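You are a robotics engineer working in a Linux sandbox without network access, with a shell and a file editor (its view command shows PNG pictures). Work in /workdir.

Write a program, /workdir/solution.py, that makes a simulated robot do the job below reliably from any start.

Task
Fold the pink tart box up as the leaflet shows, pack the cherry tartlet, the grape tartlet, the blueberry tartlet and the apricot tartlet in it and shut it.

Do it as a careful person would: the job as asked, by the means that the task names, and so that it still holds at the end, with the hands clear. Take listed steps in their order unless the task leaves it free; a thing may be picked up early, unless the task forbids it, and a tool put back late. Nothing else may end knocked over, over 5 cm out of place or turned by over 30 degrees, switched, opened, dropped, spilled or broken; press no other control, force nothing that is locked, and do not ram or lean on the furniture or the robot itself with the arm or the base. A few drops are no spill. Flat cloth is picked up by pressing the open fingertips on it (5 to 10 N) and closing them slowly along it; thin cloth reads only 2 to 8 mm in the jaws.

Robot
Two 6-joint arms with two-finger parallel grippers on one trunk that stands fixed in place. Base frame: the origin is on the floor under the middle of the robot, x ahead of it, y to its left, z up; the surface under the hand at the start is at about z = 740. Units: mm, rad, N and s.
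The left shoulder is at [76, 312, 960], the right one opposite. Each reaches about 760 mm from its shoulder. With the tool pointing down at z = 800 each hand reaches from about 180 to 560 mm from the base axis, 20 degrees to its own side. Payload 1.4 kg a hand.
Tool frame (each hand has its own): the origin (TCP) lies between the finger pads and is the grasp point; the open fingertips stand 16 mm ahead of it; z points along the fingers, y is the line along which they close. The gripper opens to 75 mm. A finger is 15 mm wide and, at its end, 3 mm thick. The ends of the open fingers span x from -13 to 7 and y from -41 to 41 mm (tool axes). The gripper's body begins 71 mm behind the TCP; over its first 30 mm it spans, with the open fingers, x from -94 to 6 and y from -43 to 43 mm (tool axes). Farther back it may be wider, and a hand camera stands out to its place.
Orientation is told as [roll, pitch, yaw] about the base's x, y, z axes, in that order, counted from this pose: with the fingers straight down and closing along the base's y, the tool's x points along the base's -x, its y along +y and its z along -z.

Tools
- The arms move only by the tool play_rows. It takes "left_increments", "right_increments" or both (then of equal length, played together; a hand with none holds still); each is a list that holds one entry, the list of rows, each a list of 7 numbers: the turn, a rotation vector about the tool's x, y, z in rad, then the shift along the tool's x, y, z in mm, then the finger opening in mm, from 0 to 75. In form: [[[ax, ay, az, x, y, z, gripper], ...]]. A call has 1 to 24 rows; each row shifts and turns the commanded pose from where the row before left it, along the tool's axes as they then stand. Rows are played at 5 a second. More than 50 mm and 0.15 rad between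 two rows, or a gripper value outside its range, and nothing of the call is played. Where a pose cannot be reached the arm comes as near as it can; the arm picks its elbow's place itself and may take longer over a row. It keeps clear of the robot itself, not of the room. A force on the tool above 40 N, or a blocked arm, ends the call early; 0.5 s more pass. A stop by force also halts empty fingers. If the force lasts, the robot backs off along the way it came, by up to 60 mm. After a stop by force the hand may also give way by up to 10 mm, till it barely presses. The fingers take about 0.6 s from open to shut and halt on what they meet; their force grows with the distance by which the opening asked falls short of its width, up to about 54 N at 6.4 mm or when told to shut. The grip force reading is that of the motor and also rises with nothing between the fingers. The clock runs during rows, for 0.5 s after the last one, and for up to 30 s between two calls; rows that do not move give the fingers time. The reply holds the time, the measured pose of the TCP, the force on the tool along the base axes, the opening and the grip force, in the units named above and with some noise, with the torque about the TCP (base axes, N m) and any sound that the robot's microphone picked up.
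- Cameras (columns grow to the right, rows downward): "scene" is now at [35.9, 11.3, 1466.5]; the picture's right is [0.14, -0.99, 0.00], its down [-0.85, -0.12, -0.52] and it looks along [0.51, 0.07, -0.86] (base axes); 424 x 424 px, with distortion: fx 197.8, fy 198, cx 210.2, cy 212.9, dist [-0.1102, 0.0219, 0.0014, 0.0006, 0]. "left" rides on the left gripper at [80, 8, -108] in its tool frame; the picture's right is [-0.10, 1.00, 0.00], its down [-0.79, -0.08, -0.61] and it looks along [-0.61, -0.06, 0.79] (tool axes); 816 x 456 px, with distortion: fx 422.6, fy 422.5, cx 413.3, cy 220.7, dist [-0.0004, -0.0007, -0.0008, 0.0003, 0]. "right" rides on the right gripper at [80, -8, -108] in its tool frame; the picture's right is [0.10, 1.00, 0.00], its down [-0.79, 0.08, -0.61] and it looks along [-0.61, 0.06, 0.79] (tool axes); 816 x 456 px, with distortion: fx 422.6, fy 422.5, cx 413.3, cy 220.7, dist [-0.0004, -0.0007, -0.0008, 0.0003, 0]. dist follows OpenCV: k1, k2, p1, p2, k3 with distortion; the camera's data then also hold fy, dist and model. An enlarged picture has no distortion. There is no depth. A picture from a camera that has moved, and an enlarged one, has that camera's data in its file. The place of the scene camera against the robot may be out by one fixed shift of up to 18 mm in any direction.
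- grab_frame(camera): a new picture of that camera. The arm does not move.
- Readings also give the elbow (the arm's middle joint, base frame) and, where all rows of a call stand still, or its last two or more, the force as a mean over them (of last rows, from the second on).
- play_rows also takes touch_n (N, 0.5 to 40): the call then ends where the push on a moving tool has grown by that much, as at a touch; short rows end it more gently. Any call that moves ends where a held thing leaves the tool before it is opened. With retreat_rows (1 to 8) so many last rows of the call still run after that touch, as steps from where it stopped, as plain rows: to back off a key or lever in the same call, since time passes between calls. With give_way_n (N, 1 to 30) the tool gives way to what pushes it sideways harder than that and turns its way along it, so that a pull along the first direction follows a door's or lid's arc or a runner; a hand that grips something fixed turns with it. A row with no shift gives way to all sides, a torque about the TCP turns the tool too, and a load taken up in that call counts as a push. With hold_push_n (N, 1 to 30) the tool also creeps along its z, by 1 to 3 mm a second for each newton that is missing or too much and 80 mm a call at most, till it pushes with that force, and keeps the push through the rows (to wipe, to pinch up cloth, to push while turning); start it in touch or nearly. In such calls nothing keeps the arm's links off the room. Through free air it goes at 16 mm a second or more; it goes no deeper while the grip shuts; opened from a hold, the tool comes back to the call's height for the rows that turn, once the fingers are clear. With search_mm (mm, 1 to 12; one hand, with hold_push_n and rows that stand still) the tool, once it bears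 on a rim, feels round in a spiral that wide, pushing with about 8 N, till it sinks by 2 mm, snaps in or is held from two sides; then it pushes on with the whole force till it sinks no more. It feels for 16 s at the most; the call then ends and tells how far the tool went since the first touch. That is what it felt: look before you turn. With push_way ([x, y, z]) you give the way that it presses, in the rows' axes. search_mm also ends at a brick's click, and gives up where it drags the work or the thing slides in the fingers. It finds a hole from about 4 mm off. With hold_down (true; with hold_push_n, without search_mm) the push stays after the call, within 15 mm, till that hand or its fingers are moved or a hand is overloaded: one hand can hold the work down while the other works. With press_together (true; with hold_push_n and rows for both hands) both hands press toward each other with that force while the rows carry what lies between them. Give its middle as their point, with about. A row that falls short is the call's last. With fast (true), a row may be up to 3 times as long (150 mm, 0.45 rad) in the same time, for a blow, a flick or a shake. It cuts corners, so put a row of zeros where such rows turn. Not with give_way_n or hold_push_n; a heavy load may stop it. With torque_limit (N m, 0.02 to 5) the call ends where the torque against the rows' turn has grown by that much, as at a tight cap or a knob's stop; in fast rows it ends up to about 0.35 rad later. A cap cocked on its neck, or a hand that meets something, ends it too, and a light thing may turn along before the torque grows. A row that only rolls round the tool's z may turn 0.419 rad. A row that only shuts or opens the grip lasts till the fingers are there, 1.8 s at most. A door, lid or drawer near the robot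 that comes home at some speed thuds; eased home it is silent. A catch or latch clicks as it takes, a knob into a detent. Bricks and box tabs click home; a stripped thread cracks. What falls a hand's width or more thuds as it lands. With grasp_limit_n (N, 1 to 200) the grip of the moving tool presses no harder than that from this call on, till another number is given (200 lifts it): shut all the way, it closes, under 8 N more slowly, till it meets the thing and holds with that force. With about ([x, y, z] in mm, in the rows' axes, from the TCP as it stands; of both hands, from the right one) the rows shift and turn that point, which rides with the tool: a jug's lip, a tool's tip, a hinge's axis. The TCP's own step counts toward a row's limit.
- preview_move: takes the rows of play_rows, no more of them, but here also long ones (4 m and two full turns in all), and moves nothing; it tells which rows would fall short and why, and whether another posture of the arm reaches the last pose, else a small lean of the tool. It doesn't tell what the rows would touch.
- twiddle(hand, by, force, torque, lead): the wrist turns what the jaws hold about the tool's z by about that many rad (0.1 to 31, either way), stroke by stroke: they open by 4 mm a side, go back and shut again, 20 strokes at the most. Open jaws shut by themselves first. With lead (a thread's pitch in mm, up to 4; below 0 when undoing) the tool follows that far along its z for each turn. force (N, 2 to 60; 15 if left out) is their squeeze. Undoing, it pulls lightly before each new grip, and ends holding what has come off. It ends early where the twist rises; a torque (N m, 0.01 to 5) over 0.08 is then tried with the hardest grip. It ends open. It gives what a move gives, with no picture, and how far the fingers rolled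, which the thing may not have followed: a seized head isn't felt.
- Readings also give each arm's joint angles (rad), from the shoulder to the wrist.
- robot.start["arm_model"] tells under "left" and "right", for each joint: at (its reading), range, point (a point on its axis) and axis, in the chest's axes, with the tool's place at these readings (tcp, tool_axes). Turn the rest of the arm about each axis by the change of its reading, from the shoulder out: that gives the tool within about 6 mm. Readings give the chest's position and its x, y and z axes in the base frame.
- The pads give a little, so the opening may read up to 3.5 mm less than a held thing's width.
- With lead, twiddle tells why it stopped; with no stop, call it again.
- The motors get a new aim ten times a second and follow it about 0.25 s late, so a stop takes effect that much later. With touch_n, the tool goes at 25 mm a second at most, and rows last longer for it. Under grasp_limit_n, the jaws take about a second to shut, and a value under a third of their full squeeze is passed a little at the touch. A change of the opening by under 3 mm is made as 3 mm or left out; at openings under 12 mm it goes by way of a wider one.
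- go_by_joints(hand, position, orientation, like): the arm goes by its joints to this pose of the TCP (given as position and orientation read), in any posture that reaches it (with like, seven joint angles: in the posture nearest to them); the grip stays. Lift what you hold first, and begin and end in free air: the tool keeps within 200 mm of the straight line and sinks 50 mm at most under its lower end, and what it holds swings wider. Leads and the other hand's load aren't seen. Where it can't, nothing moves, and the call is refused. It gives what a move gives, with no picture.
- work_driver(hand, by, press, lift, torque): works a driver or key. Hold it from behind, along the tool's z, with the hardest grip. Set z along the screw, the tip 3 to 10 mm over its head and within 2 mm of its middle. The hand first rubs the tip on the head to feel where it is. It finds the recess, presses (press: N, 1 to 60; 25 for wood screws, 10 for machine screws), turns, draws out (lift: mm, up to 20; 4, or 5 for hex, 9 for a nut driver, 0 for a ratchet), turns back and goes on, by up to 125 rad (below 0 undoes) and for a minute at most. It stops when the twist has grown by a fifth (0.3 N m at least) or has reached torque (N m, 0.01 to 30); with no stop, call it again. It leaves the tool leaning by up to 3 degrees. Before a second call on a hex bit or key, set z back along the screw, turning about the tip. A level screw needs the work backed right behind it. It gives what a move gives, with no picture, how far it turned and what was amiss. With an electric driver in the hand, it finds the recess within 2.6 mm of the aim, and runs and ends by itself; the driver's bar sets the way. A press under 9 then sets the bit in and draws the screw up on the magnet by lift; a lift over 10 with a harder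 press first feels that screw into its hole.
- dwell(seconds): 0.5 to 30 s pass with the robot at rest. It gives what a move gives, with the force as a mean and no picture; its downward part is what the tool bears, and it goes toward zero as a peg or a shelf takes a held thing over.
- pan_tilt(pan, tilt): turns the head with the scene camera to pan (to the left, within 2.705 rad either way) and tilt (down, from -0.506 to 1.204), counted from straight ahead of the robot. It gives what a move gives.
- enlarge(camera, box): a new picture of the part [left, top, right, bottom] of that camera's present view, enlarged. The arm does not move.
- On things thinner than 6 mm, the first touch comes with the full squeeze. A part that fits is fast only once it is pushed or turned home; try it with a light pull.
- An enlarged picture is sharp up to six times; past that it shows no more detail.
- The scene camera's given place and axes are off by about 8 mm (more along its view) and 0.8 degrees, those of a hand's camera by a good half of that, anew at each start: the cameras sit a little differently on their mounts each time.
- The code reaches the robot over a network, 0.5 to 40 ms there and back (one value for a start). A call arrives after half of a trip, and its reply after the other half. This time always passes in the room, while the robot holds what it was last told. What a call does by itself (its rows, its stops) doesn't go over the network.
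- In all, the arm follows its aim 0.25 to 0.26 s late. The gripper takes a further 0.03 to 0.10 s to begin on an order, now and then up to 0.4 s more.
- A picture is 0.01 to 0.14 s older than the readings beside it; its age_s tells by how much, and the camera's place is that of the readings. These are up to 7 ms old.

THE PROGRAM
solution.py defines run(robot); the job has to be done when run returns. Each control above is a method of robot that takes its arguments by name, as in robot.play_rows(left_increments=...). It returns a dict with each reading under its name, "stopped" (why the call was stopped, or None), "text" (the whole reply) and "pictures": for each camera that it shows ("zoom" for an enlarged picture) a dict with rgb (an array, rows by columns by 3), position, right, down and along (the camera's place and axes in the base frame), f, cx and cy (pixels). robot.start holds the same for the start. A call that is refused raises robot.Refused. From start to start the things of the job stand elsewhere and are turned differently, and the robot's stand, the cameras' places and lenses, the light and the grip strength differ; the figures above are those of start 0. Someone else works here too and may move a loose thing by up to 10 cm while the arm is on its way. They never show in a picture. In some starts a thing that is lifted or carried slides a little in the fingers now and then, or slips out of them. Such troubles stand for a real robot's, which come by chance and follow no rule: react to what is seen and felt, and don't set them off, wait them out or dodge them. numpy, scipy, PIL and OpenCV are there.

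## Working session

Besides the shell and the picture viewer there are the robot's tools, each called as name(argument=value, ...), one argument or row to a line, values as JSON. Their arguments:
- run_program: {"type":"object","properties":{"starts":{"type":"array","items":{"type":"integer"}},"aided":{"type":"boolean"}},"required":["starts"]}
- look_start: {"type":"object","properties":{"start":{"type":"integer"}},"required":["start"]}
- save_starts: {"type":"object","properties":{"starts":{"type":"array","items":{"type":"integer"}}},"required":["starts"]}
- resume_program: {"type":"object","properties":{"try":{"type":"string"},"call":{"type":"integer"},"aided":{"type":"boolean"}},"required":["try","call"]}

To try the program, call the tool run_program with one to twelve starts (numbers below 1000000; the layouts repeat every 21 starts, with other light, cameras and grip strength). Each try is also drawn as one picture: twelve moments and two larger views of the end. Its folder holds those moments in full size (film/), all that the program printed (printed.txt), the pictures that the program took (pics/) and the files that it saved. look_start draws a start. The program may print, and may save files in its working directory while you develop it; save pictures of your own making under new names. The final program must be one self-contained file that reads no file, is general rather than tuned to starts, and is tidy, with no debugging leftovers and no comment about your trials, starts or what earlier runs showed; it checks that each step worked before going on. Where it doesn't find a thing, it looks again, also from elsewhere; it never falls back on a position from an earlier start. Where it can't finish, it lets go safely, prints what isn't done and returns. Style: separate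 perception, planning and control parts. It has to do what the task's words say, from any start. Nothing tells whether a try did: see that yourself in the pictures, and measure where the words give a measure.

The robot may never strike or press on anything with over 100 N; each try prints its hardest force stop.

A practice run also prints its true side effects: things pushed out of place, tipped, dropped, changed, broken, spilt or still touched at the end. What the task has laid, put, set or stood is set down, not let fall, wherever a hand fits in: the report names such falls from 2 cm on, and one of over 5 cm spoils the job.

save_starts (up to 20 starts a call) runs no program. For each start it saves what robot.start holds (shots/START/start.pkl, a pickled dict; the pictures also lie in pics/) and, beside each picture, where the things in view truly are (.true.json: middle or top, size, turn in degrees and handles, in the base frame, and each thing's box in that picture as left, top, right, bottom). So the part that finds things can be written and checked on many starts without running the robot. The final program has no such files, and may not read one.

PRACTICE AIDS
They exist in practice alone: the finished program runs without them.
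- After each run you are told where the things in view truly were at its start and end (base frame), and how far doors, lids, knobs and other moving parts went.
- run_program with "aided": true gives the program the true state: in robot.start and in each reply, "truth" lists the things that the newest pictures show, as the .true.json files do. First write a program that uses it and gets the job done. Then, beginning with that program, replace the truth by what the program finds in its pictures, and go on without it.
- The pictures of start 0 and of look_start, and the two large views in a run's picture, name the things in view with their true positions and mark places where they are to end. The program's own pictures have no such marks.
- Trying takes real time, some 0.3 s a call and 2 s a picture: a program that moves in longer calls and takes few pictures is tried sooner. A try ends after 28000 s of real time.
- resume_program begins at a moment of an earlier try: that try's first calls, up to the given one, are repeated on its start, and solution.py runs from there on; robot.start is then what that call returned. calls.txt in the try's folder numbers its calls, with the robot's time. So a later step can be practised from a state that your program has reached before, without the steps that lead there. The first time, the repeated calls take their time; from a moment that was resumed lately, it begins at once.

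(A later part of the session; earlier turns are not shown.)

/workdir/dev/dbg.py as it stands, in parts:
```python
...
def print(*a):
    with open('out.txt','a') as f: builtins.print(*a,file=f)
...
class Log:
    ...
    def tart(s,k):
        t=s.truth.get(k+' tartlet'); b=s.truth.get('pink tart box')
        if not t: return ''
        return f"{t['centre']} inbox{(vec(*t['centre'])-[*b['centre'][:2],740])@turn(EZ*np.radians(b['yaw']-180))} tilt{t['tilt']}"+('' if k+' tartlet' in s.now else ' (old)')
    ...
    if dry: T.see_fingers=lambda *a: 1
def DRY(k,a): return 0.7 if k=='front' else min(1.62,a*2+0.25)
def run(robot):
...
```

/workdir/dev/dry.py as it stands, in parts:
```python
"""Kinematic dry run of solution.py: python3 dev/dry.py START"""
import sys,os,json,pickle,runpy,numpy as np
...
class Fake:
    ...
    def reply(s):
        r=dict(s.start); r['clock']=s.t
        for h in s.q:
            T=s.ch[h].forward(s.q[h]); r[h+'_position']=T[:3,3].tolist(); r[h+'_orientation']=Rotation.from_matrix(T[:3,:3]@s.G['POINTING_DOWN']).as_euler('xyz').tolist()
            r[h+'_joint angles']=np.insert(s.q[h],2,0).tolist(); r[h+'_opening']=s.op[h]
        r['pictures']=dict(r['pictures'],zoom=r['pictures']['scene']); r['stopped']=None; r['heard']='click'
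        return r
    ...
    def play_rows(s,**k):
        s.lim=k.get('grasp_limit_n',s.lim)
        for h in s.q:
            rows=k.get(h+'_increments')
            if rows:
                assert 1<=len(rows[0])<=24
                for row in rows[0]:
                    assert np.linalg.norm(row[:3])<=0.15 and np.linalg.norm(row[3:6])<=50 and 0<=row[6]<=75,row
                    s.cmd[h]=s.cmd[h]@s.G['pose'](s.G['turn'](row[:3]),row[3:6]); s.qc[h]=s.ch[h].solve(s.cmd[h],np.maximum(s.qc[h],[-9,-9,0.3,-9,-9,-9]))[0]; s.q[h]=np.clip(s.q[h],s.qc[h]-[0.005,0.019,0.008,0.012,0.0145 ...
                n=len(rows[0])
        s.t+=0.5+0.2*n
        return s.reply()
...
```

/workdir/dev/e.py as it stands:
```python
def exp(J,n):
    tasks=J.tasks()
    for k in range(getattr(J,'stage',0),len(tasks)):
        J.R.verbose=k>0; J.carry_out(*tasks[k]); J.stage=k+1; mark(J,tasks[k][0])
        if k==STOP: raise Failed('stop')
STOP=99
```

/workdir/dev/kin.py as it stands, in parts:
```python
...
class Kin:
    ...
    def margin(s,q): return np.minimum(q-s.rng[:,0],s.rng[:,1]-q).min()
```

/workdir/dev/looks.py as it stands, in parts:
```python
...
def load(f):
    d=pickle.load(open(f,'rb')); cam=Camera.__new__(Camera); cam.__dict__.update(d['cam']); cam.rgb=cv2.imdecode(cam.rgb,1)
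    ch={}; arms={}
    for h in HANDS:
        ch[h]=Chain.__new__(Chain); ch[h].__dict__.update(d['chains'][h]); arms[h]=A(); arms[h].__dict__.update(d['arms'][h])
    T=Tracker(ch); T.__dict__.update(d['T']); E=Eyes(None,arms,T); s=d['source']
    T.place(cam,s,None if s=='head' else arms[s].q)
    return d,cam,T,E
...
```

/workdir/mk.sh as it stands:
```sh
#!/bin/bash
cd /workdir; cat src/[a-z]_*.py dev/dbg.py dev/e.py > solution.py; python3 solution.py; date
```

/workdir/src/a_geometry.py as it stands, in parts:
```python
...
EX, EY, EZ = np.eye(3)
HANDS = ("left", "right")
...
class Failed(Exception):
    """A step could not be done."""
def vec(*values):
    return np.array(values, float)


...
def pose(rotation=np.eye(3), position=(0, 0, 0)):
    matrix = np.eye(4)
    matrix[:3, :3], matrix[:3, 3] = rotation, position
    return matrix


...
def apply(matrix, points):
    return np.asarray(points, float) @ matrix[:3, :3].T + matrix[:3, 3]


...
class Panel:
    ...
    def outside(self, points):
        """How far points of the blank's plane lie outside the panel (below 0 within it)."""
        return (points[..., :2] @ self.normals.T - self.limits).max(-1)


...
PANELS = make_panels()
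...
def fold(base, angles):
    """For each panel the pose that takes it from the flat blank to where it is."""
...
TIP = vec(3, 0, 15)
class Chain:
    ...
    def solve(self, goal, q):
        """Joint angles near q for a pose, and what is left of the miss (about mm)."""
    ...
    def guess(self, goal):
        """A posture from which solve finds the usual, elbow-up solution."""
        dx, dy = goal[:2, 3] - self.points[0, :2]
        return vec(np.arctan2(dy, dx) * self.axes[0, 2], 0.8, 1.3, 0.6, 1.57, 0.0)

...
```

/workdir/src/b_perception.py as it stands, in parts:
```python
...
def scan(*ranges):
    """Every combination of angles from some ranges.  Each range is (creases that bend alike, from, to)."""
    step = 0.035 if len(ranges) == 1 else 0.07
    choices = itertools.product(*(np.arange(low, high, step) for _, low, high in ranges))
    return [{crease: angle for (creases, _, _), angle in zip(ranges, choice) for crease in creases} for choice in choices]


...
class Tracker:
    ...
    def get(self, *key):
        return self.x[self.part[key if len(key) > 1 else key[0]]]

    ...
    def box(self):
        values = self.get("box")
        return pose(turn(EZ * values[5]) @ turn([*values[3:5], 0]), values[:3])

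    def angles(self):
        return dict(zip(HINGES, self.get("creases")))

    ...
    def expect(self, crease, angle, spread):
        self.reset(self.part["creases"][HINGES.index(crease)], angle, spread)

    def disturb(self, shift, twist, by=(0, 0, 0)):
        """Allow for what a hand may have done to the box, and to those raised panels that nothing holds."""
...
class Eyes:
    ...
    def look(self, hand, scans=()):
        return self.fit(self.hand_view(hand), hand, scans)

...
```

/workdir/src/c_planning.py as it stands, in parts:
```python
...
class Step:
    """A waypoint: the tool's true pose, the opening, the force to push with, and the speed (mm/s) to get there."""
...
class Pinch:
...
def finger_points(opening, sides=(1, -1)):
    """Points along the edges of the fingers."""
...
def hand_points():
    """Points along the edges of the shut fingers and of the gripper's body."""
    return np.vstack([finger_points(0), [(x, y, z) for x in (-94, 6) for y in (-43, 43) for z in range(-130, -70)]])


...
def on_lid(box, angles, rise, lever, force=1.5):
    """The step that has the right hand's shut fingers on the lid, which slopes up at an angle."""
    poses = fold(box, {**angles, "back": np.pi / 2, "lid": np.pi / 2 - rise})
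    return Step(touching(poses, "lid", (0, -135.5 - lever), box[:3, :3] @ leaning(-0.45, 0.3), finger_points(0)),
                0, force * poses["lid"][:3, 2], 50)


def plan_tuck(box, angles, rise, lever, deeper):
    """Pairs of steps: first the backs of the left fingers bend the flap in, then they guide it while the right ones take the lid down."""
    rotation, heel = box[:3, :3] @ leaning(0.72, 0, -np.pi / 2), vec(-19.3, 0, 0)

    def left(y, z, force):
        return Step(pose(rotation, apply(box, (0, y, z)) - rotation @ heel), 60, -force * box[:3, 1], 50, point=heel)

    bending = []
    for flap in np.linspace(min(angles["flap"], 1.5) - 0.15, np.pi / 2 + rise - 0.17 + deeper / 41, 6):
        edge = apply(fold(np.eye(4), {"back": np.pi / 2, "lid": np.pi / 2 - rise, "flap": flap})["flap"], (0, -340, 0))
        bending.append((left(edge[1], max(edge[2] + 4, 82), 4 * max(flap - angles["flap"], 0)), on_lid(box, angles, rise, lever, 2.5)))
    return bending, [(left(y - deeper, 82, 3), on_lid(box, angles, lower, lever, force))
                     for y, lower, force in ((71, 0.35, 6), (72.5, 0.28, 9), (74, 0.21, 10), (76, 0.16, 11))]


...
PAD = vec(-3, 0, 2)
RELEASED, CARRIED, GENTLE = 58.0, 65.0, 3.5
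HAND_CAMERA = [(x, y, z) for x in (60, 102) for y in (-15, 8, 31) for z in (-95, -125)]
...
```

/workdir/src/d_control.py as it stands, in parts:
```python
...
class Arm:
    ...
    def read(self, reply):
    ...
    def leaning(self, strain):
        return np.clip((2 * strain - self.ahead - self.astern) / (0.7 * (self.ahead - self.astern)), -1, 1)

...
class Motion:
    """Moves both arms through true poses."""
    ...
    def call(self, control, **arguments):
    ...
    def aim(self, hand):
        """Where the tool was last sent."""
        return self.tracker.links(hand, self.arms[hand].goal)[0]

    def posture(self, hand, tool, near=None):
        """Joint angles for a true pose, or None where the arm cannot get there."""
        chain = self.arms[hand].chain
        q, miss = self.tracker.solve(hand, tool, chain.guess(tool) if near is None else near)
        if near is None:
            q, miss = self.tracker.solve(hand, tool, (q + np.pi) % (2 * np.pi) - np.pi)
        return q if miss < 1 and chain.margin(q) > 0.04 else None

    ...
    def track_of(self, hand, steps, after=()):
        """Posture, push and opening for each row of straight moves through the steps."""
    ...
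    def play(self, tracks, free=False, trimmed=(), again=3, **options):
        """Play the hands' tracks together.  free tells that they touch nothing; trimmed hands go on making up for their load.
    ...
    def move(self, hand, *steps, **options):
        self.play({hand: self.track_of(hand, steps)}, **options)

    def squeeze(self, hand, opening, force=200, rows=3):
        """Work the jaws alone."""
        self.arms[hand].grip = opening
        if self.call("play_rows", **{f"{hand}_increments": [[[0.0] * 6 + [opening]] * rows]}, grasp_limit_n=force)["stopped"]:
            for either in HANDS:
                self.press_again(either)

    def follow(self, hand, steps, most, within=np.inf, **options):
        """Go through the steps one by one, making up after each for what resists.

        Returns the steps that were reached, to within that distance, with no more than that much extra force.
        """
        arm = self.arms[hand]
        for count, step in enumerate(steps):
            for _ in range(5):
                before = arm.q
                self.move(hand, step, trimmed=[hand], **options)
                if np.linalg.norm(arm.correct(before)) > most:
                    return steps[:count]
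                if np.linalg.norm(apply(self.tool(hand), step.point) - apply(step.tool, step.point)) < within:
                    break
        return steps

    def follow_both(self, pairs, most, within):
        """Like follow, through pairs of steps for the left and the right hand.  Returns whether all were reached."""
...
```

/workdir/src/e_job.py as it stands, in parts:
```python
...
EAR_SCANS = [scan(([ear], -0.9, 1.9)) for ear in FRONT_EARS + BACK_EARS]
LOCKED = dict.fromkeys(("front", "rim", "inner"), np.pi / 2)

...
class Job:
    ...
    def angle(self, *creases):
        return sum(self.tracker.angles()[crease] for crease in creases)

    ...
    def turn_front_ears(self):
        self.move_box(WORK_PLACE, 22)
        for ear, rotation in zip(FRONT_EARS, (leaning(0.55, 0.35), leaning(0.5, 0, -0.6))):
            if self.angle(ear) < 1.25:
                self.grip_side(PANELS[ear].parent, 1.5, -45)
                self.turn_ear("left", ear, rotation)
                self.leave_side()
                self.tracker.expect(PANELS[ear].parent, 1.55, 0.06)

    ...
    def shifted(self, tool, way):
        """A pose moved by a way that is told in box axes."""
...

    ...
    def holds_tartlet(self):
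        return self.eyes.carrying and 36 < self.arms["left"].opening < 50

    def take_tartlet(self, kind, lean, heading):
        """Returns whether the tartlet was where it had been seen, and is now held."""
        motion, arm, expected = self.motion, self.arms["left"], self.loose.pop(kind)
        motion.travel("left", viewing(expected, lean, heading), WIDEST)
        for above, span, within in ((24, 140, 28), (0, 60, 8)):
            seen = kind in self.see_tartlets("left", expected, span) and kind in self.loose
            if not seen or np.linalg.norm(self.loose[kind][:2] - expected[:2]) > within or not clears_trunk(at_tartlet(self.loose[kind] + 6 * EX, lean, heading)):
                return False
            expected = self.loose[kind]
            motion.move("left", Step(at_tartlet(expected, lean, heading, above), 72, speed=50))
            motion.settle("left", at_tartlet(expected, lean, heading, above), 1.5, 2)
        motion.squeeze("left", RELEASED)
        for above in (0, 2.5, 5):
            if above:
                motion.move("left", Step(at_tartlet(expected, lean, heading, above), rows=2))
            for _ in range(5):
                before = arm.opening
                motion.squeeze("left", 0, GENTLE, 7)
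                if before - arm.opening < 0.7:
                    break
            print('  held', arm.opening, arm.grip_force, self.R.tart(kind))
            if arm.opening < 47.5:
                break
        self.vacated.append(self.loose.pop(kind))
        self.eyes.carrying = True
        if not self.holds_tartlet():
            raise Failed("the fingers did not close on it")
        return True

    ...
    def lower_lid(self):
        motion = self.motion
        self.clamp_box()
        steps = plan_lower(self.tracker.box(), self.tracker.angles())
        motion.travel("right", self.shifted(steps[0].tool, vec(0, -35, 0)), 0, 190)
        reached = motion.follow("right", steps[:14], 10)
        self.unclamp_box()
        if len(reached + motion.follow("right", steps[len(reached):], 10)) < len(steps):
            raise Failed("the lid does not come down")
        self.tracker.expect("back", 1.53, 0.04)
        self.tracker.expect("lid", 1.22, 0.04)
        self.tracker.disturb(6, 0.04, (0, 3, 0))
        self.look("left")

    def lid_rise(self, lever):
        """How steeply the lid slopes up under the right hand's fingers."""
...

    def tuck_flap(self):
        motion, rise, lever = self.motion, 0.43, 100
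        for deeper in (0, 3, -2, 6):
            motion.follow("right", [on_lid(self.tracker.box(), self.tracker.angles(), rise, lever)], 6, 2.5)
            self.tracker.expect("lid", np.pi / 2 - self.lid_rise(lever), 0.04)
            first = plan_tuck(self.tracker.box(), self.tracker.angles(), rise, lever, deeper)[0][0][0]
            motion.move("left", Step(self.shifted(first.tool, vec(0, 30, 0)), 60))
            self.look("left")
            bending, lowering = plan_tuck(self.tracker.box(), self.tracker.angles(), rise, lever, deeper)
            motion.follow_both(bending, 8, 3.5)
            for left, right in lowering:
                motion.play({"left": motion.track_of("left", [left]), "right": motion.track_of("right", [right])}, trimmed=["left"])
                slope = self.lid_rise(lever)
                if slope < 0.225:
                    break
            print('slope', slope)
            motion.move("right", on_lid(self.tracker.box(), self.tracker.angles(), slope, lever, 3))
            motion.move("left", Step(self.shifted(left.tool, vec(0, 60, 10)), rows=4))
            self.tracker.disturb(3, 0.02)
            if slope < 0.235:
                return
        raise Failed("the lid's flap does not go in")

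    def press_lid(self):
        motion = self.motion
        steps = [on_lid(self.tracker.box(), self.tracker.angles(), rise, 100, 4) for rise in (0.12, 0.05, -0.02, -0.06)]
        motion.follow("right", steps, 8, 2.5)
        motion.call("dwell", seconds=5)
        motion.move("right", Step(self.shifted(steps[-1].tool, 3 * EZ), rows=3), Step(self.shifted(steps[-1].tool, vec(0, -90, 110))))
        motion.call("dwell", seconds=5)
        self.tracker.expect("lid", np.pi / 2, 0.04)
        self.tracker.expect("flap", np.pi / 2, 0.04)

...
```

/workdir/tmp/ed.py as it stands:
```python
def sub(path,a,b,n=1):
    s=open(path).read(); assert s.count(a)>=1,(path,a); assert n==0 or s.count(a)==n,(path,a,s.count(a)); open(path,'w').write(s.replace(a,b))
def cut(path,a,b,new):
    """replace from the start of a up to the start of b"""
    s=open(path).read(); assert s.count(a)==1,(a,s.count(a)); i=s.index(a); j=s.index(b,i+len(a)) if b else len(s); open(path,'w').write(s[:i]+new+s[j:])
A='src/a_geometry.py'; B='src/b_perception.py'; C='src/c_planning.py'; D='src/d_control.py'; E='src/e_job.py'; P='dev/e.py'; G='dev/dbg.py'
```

```bash
cd /workdir; cat > tmp/h.py <<'E'
exec(open('/workdir/dev/looks.py').read())
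d,cam,T,E=load('runs/080_start30/look0693.pkl')
M=Motion.__new__(Motion); M.tracker=T; M.arms=E.arms
for h in HANDS: M.arms[h].chain=T.chains[h]
ang=T.angles(); box=T.box()
def room(tool,op,poses,names):
    pts=apply(tool,np.vstack([finger_points(op),hand_points()[-240:],HAND_CAMERA])); o=[]
    for name in names:
        L=apply(np.linalg.inv(poses[name]),pts); a=PANELS[name].outside(L); b=np.abs(L[:,2]-1.5)-1.5
        o.append(np.where((a>0)&(b>0),np.hypot(a,b),np.maximum(a,b)).min())
    return min(o)
for back,lid,flap in ((53,55,56),(45,40,60),(60,60,56),(53,55,70),(77,11,59)):
    poses=fold(box,{**ang,'back':np.radians(back),'lid':np.radians(lid),'flap':np.radians(flap)})
    for lean in (0.45,0.6,0.8,1.0):
        rot=box[:3,:3]@leaning(lean,0,np.pi/2)
        tool=pose(rot,apply(poses['far wing'],(105,-255,1.5))-rot@(TIP-9*EZ))
        r=[room(tool@pose(position=-EZ*k),30,poses,('lid','flap','far side')) for k in (0,15,30,45,60)]
        q=M.posture('right',tool); q2=M.posture('right',tool@pose(position=-EZ*60))
        print(back,lid,flap,'lean',lean,np.round(r),[None if x is None else (round(T.chains['right'].margin(x),2),round(x[2],2)) for x in (q,q2)])
E
python3 tmp/h.py
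```

```text
53 55 56 lean 0.45 [-1. -1. -1. -1. -1.] [None, None]
53 55 56 lean 0.6 [8. 8. 8. 8. 8.] [None, None]
53 55 56 lean 0.8 [19. 21. 21. 21. 21.] [None, None]
53 55 56 lean 1.0 [18. 28. 32. 32. 32.] [None, None]
45 40 60 lean 0.45 [19. 21. 21. 21. 21.] [(np.float64(0.15), np.float64(1.16)), None]
45 40 60 lean 0.6 [18. 28. 30. 30. 30.] [(np.float64(0.06), np.float64(1.07)), None]
45 40 60 lean 0.8 [17. 29. 40. 40. 40.] [None, None]
45 40 60 lean 1.0 [17. 30. 43. 48. 50.] [None, None]
60 60 56 lean 0.45 [-1. -1. -1. -1. -1.] [None, None]
60 60 56 lean 0.6 [-1. -1. -1. -1. -1.] [None, None]
60 60 56 lean 0.8 [7. 7. 7. 7. 7.] [None, None]
60 60 56 lean 1.0 [19. 20. 20. 20. 20.] [None, None]
53 55 70 lean 0.45 [-1. -1. -1. -1. -1.] [None, None]
53 55 70 lean 0.6 [1. 1. 1. 1. 1.] [None, None]
53 55 70 lean 0.8 [13. 13. 13. 13. 13.] [None, None]
53 55 70 lean 1.0 [18. 23. 23. 23. 23.] [None, None]
77 11 59 lean 0.45 [19. 19. 19. 19. 19.] [None, None]
77 11 59 lean 0.6 [18. 27. 27. 27. 27.] [None, None]
77 11 59 lean 0.8 [17. 29. 38. 38. 38.] [None, None]
77 11 59 lean 1.0 [17. 30. 43. 47. 48.] [None, None]
```

```bash
cd /workdir; cat >> tmp/h.py <<'E'
print()
for back,lid,flap in ((53,55,56),(68,25,56),(83,-6,56),(55,12,56)):
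    poses=fold(box,{**ang,'back':np.radians(back),'lid':np.radians(lid),'flap':np.radians(flap)})
    for lean,side,roll in ((0.7,0,-np.pi/2),(0.45,0,-np.pi/2),(0.7,0.2,np.pi/2),(0.7,0.3,np.pi/2),(0.45,0.3,np.pi/2),(0.7,0.3,-np.pi/2),(0.7,0.5,np.pi/2)):
        rot=box[:3,:3]@leaning(lean,side,roll)
        tool=pose(rot,apply(poses['far wing'],(105,-255,1.5))-rot@(TIP-9*EZ))
        r=[room(tool@pose(position=-EZ*k),30,poses,('lid','flap','far side')) for k in (0,30,60)]
        ch=T.chains['right']; o=[]
        for t in (tool,tool@pose(position=-EZ*60)):
            q,m=T.solve('right',t,ch.guess(t)); o.append((q.round(2),round(m)))
        print(back,lid,flap,(lean,side,round(roll,1)),np.round(r),*o[0],*o[1])
print(ch.low,ch.high)
E
python3 tmp/h.py | tail -29
```

```text
53 55 56 (0.7, 0, -1.6) [-1. -1. -1.] [0.46 0.88 0.98 1.64 2.2  2.17] 0 [0.54 1.18 0.23 2.14 2.17 2.25] 0
53 55 56 (0.45, 0, -1.6) [-1. -1. -1.] [0.37 0.72 1.2  1.41 2.   2.01] 0 [0.43 0.79 0.87 1.69 1.99 2.06] 0
53 55 56 (0.7, 0.2, 1.6) [14. 14. 14.] [ 0.63  0.94  1.12  1.37  2.26 -0.89] 0 [ 0.71  1.01  0.81  1.66  2.23 -0.79] 0
53 55 56 (0.7, 0.3, 1.6) [15. 14. 14.] [ 0.65  0.85  1.3   1.19  2.31 -0.93] 0 [ 0.74  0.87  1.08  1.46  2.29 -0.82] 0
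53 55 56 (0.45, 0.3, 1.6) [-1. -1. -1.] [ 0.6   0.68  1.45  1.01  2.12 -1.02] 0 [ 0.67  0.64  1.3   1.23  2.12 -0.94] 0
53 55 56 (0.7, 0.3, -1.6) [-1. -1. -1.] [0.51 0.58 1.51 1.13 2.33 2.02] 0 [0.61 0.59 1.31 1.4  2.32 2.15] 0
53 55 56 (0.7, 0.5, 1.6) [14. 14. 14.] [ 0.68  0.69  1.61  0.82  2.42 -1.06] 0 [ 0.79  0.67  1.48  1.09  2.41 -0.9 ] 0
68 25 56 (0.7, 0, -1.6) [-1. -1. 15.] [0.43 0.82 1.01 1.65 2.21 2.13] 0 [0.5  1.06 0.39 2.08 2.18 2.21] 0
68 25 56 (0.45, 0, -1.6) [-1. -1. -1.] [0.33 0.68 1.19 1.44 2.01 1.96] 0 [0.39 0.75 0.85 1.73 2.   2.02] 0
68 25 56 (0.7, 0.2, 1.6) [16. 30. 30.] [ 0.6   0.86  1.19  1.35  2.27 -0.93] 0 [ 0.68  0.92  0.9   1.64  2.24 -0.83] 0
68 25 56 (0.7, 0.3, 1.6) [15. 30. 30.] [ 0.62  0.77  1.36  1.18  2.32 -0.98] 0 [ 0.71  0.79  1.15  1.45  2.3  -0.86] 0
68 25 56 (0.45, 0.3, 1.6) [15. 15. 15.] [ 0.56  0.61  1.49  1.02  2.12 -1.06] 0 [ 0.63  0.58  1.33  1.25  2.12 -0.98] 0
68 25 56 (0.7, 0.3, -1.6) [-1. -1. 10.] [0.47 0.51 1.53 1.13 2.33 1.96] 0 [0.57 0.53 1.33 1.41 2.33 2.1 ] 0
68 25 56 (0.7, 0.5, 1.6) [14. 30. 30.] [ 0.65  0.61  1.67  0.81  2.41 -1.11] 0 [ 0.76  0.58  1.54  1.09  2.41 -0.95] 0
83 -6 56 (0.7, 0, -1.6) [ 0. 17. 33.] [0.38 0.76 1.08 1.61 2.22 2.08] 0 [0.46 0.93 0.6  1.98 2.2  2.17] 0
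83 -6 56 (0.45, 0, -1.6) [-1.  0. 17.] [0.29 0.64 1.23 1.42 2.02 1.91] 0 [0.34 0.71 0.89 1.71 2.01 1.97] 0
83 -6 56 (0.7, 0.2, 1.6) [15. 38. 45.] [ 0.56  0.79  1.28  1.3   2.28 -0.98] 0 [ 0.65  0.83  1.02  1.58  2.25 -0.87] 0
83 -6 56 (0.7, 0.3, 1.6) [13. 36. 45.] [ 0.58  0.7   1.44  1.13  2.33 -1.03] 0 [ 0.67  0.71  1.25  1.39  2.31 -0.91] 0
83 -6 56 (0.45, 0.3, 1.6) [15. 32. 32.] [ 0.52  0.55  1.55  0.99  2.12 -1.11] 0 [ 0.59  0.52  1.39  1.22  2.12 -1.03] 0
83 -6 56 (0.7, 0.3, -1.6) [-1. 11. 28.] [0.42 0.46 1.58 1.09 2.34 1.9 ] 0 [0.52 0.47 1.39 1.37 2.33 2.04] 0
83 -6 56 (0.7, 0.5, 1.6) [11. 33. 45.] [ 0.6   0.54  1.74  0.75  2.41 -1.17] 0 [ 0.72  0.51  1.62  1.03  2.42 -1.01] 0
55 12 56 (0.7, 0, -1.6) [11. 27. 44.] [0.28 0.68 1.26 1.45 2.25 1.96] 0 [0.37 0.76 0.94 1.74 2.23 2.06] 0
55 12 56 (0.45, 0, -1.6) [-1. 12. 28.] [0.18 0.58 1.36 1.3  2.03 1.8 ] 0 [0.25 0.61 1.09 1.56 2.02 1.87] 0
55 12 56 (0.7, 0.2, 1.6) [14. 40. 53.] [ 0.47  0.69  1.48  1.12  2.29 -1.09] 0 [ 0.56  0.7   1.29  1.38  2.28 -0.98] 0
55 12 56 (0.7, 0.3, 1.6) [13. 38. 52.] [ 0.48  0.61  1.63  0.94  2.33 -1.16] 0 [ 0.59  0.59  1.48  1.2   2.32 -1.02] 0
55 12 56 (0.45, 0.3, 1.6) [14. 35. 41.] [ 0.42  0.48  1.71  0.85  2.11 -1.22] 0 [ 0.5   0.42  1.58  1.08  2.11 -1.14] 0
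55 12 56 (0.7, 0.3, -1.6) [ 4. 22. 39.] [0.31 0.38 1.73 0.91 2.33 1.75] 0 [0.42 0.36 1.58 1.19 2.34 1.9 ] 0
55 12 56 (0.7, 0.5, 1.6) [11. 34. 51.] [ 0.51  0.47  1.92  0.55  2.4  -1.31] 0 [ 0.63  0.4   1.83  0.84  2.41 -1.14] 0
[-2.58 -1.54  0.03 -1.54  0.03 -2.06] [3.02 2.06 3.05 1.54 3.11 2.06]
```

```bash
cd /workdir; cat > tmp/e1.py <<'E'
exec(open('tmp/ed.py').read())
# grip by opening
sub(C,'RELEASED, CARRIED, GENTLE = 58.0, 65.0, 3.5','RELEASED, GRIPPED, CARRIED, GENTLE = 58.0, 44.6, 65.0, 3.5')
cut(E,'''        motion.squeeze("left", RELEASED)
        for above in (0, 2.5, 5):''','''        self.vacated.append(self.loose.pop(kind))''','''        motion.close_to("left", RELEASED, GRIPPED)
        print('  held', arm.opening, arm.grip_force, self.R.tart(kind))
''')
sub(E,'''        return self.eyes.carrying and 36 < self.arms["left"].opening < 50''','''        return self.eyes.carrying and self.arms["left"].grip_force > 1.2''')
sub(D,'''    def follow(self, hand, steps, most''','''    def close_to(self, hand, first, last):
        """Close the jaws slowly from one opening to another; a soft thing's own give then sets the force."""
        self.arms[hand].grip = last
        openings = [first, first, *np.linspace(first, last, 5).tolist(), last, last]
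        self.call("play_rows", **{f"{hand}_increments": [[[0.0] * 6 + [opening] for opening in openings]]}, grasp_limit_n=200)

    def follow(self, hand, steps, most''')
sub(E,'leaning(0.5, 0, -0.6))):','leaning(0.5, -0.08, -0.75))):')
# tuck
cut(C,'''    bending = []
    for flap in np.linspace(min(angles["flap"], 1.5) - 0.15''','''    return bending, [(left(y - deeper''','''    def edge(flap):
        return apply(fold(np.eye(4), {"back": np.pi / 2, "lid": np.pi / 2 - rise, "flap": flap})["flap"], (0, -340, 0))

    rest = min(angles["flap"], 1.5)
    bending = [(left(edge(flap)[1], max(edge(max(flap, rest))[2] - 1, 82), 4 * max(flap - rest, 0)), on_lid(box, angles, rise, lever, 1.5 + (flap > rest)))
               for flap in np.linspace(rest - 0.15, np.pi / 2 + rise - 0.17 + deeper / 41, 6)]
''')
cut(E,'''    def tuck_flap(self):''','''    def press_lid(self):''','''    def guide_flap(self, lowering, lever):
        """Take the lid down while the left fingers guide its flap.  Returns whether it came down without thrusting them aside."""
        motion = self.motion
        for pair in lowering:
            motion.play({hand: motion.track_of(hand, [step]) for hand, step in zip(HANDS, pair)}, trimmed=["left"])
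            if (apply(motion.tool("left"), TIP) - apply(motion.aim("left"), TIP)) @ self.tracker.box()[:3, 1] > 5.5:
                return False
            if self.lid_rise(lever) < 0.225:
                break
        return self.lid_rise(lever) < 0.235

    def look_at_flap(self, lever, scans=()):
        self.tracker.expect("lid", np.pi / 2 - self.lid_rise(lever), 0.04)
        self.eyes.look("left", scans)

    def tuck_flap(self):
        motion, rise, lever, scans = self.motion, 0.43, 100, ()

        def plan():
            return plan_tuck(self.tracker.box(), self.tracker.angles(), rise, lever, deeper)

        for deeper in (0, 3, -2, 6):
            motion.follow("right", [on_lid(self.tracker.box(), self.tracker.angles(), rise, lever)], 6, 2.5)
            motion.move("left", Step(self.shifted(plan()[0][0][0].tool, vec(0, 30, 0)), 60))
            self.look_at_flap(lever, scans)
            motion.follow_both(plan()[0], 8, 3.5)
            self.tracker.disturb(3, 0.02)
            self.tracker.expect("flap", 1.8, 0.15)
            self.look_at_flap(lever)
            down, scans = self.guide_flap(plan()[1], lever), FLAP_SCAN
            print('slope', self.lid_rise(lever), down)
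            motion.move("right", on_lid(self.tracker.box(), self.tracker.angles(), self.lid_rise(lever) if down else rise, lever, 3 if down else 1))
            motion.move("left", Step(self.shifted(motion.aim("left"), vec(0, 60, 10)), rows=4))
            self.tracker.disturb(4, 0.03)
            self.look_at_flap(lever, scans)
            if down and self.angle("flap") > 1.35:
                return
        raise Failed("the lid's flap does not go in")

''')
sub(E,'''        self.tracker.disturb(6, 0.04, (0, 3, 0))
        self.look("left")''','''        self.tracker.disturb(6, 0.04, (0, 3, 0))
        self.eyes.look("left")''')
sub(E,'''LOCKED = dict''','''FLAP_SCAN = [scan((["flap"], 0.2, 1.9))]
LOCKED = dict''')
sub('dev/dry.py',"s.op[h]=max(row[6],{20:40,3.5:45}.get(s.lim,0))","s.op[h]=max(row[6],{20:40}.get(s.lim,0))")
sub('dev/dry.py',"r[h+'_opening']=s.op[h]","r[h+'_opening']=s.op[h]; r[h+'_grip_force']=4.")
sub(G,"def DRY(k,a): return 0.7 if k=='front' else","def DRY(k,a): return 0.7 if k=='front' else")
E
python3 tmp/e1.py; ./mk.sh && python3 dev/dry.py 5 | tail -4
```

```text
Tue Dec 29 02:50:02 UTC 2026
  grasp apricot [ 7.3   0.48 -0.63 -0.77]
5 ok 673 s; lowest over y>0/35: carry_out/raise_sides/hold/travel 32/54 carry_out/raise_sides/hold 26/58 carry_out/raise_sides/let_go -57/-36 carry_out/raise_front 19/38 carry_out/lock_front/roll_front 38/43 carry_out/pack_all/pack/move_tartlet/take_tartlet 16/16 carry_out/pack_all/pack/move_tartlet/dsd/set_down_tartlet 24/24 carry_out/shut/lower_lid/clamp_box 25/25 carry_out/shut/lower_lid/unclamp_box 13/13 
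 margins carry_out/pack_all/move_box 0.13 carry_out/pack_all/move_box/leave_side 0.13 
 trunk carry_out/pack_all/move_box/grip_side/travel 122 carry_out/pack_all/move_box/travel 162 carry_out/pack_all/park/travel 114 carry_out/pack_all/pack/move_tartlet/take_tartlet/travel 138
```

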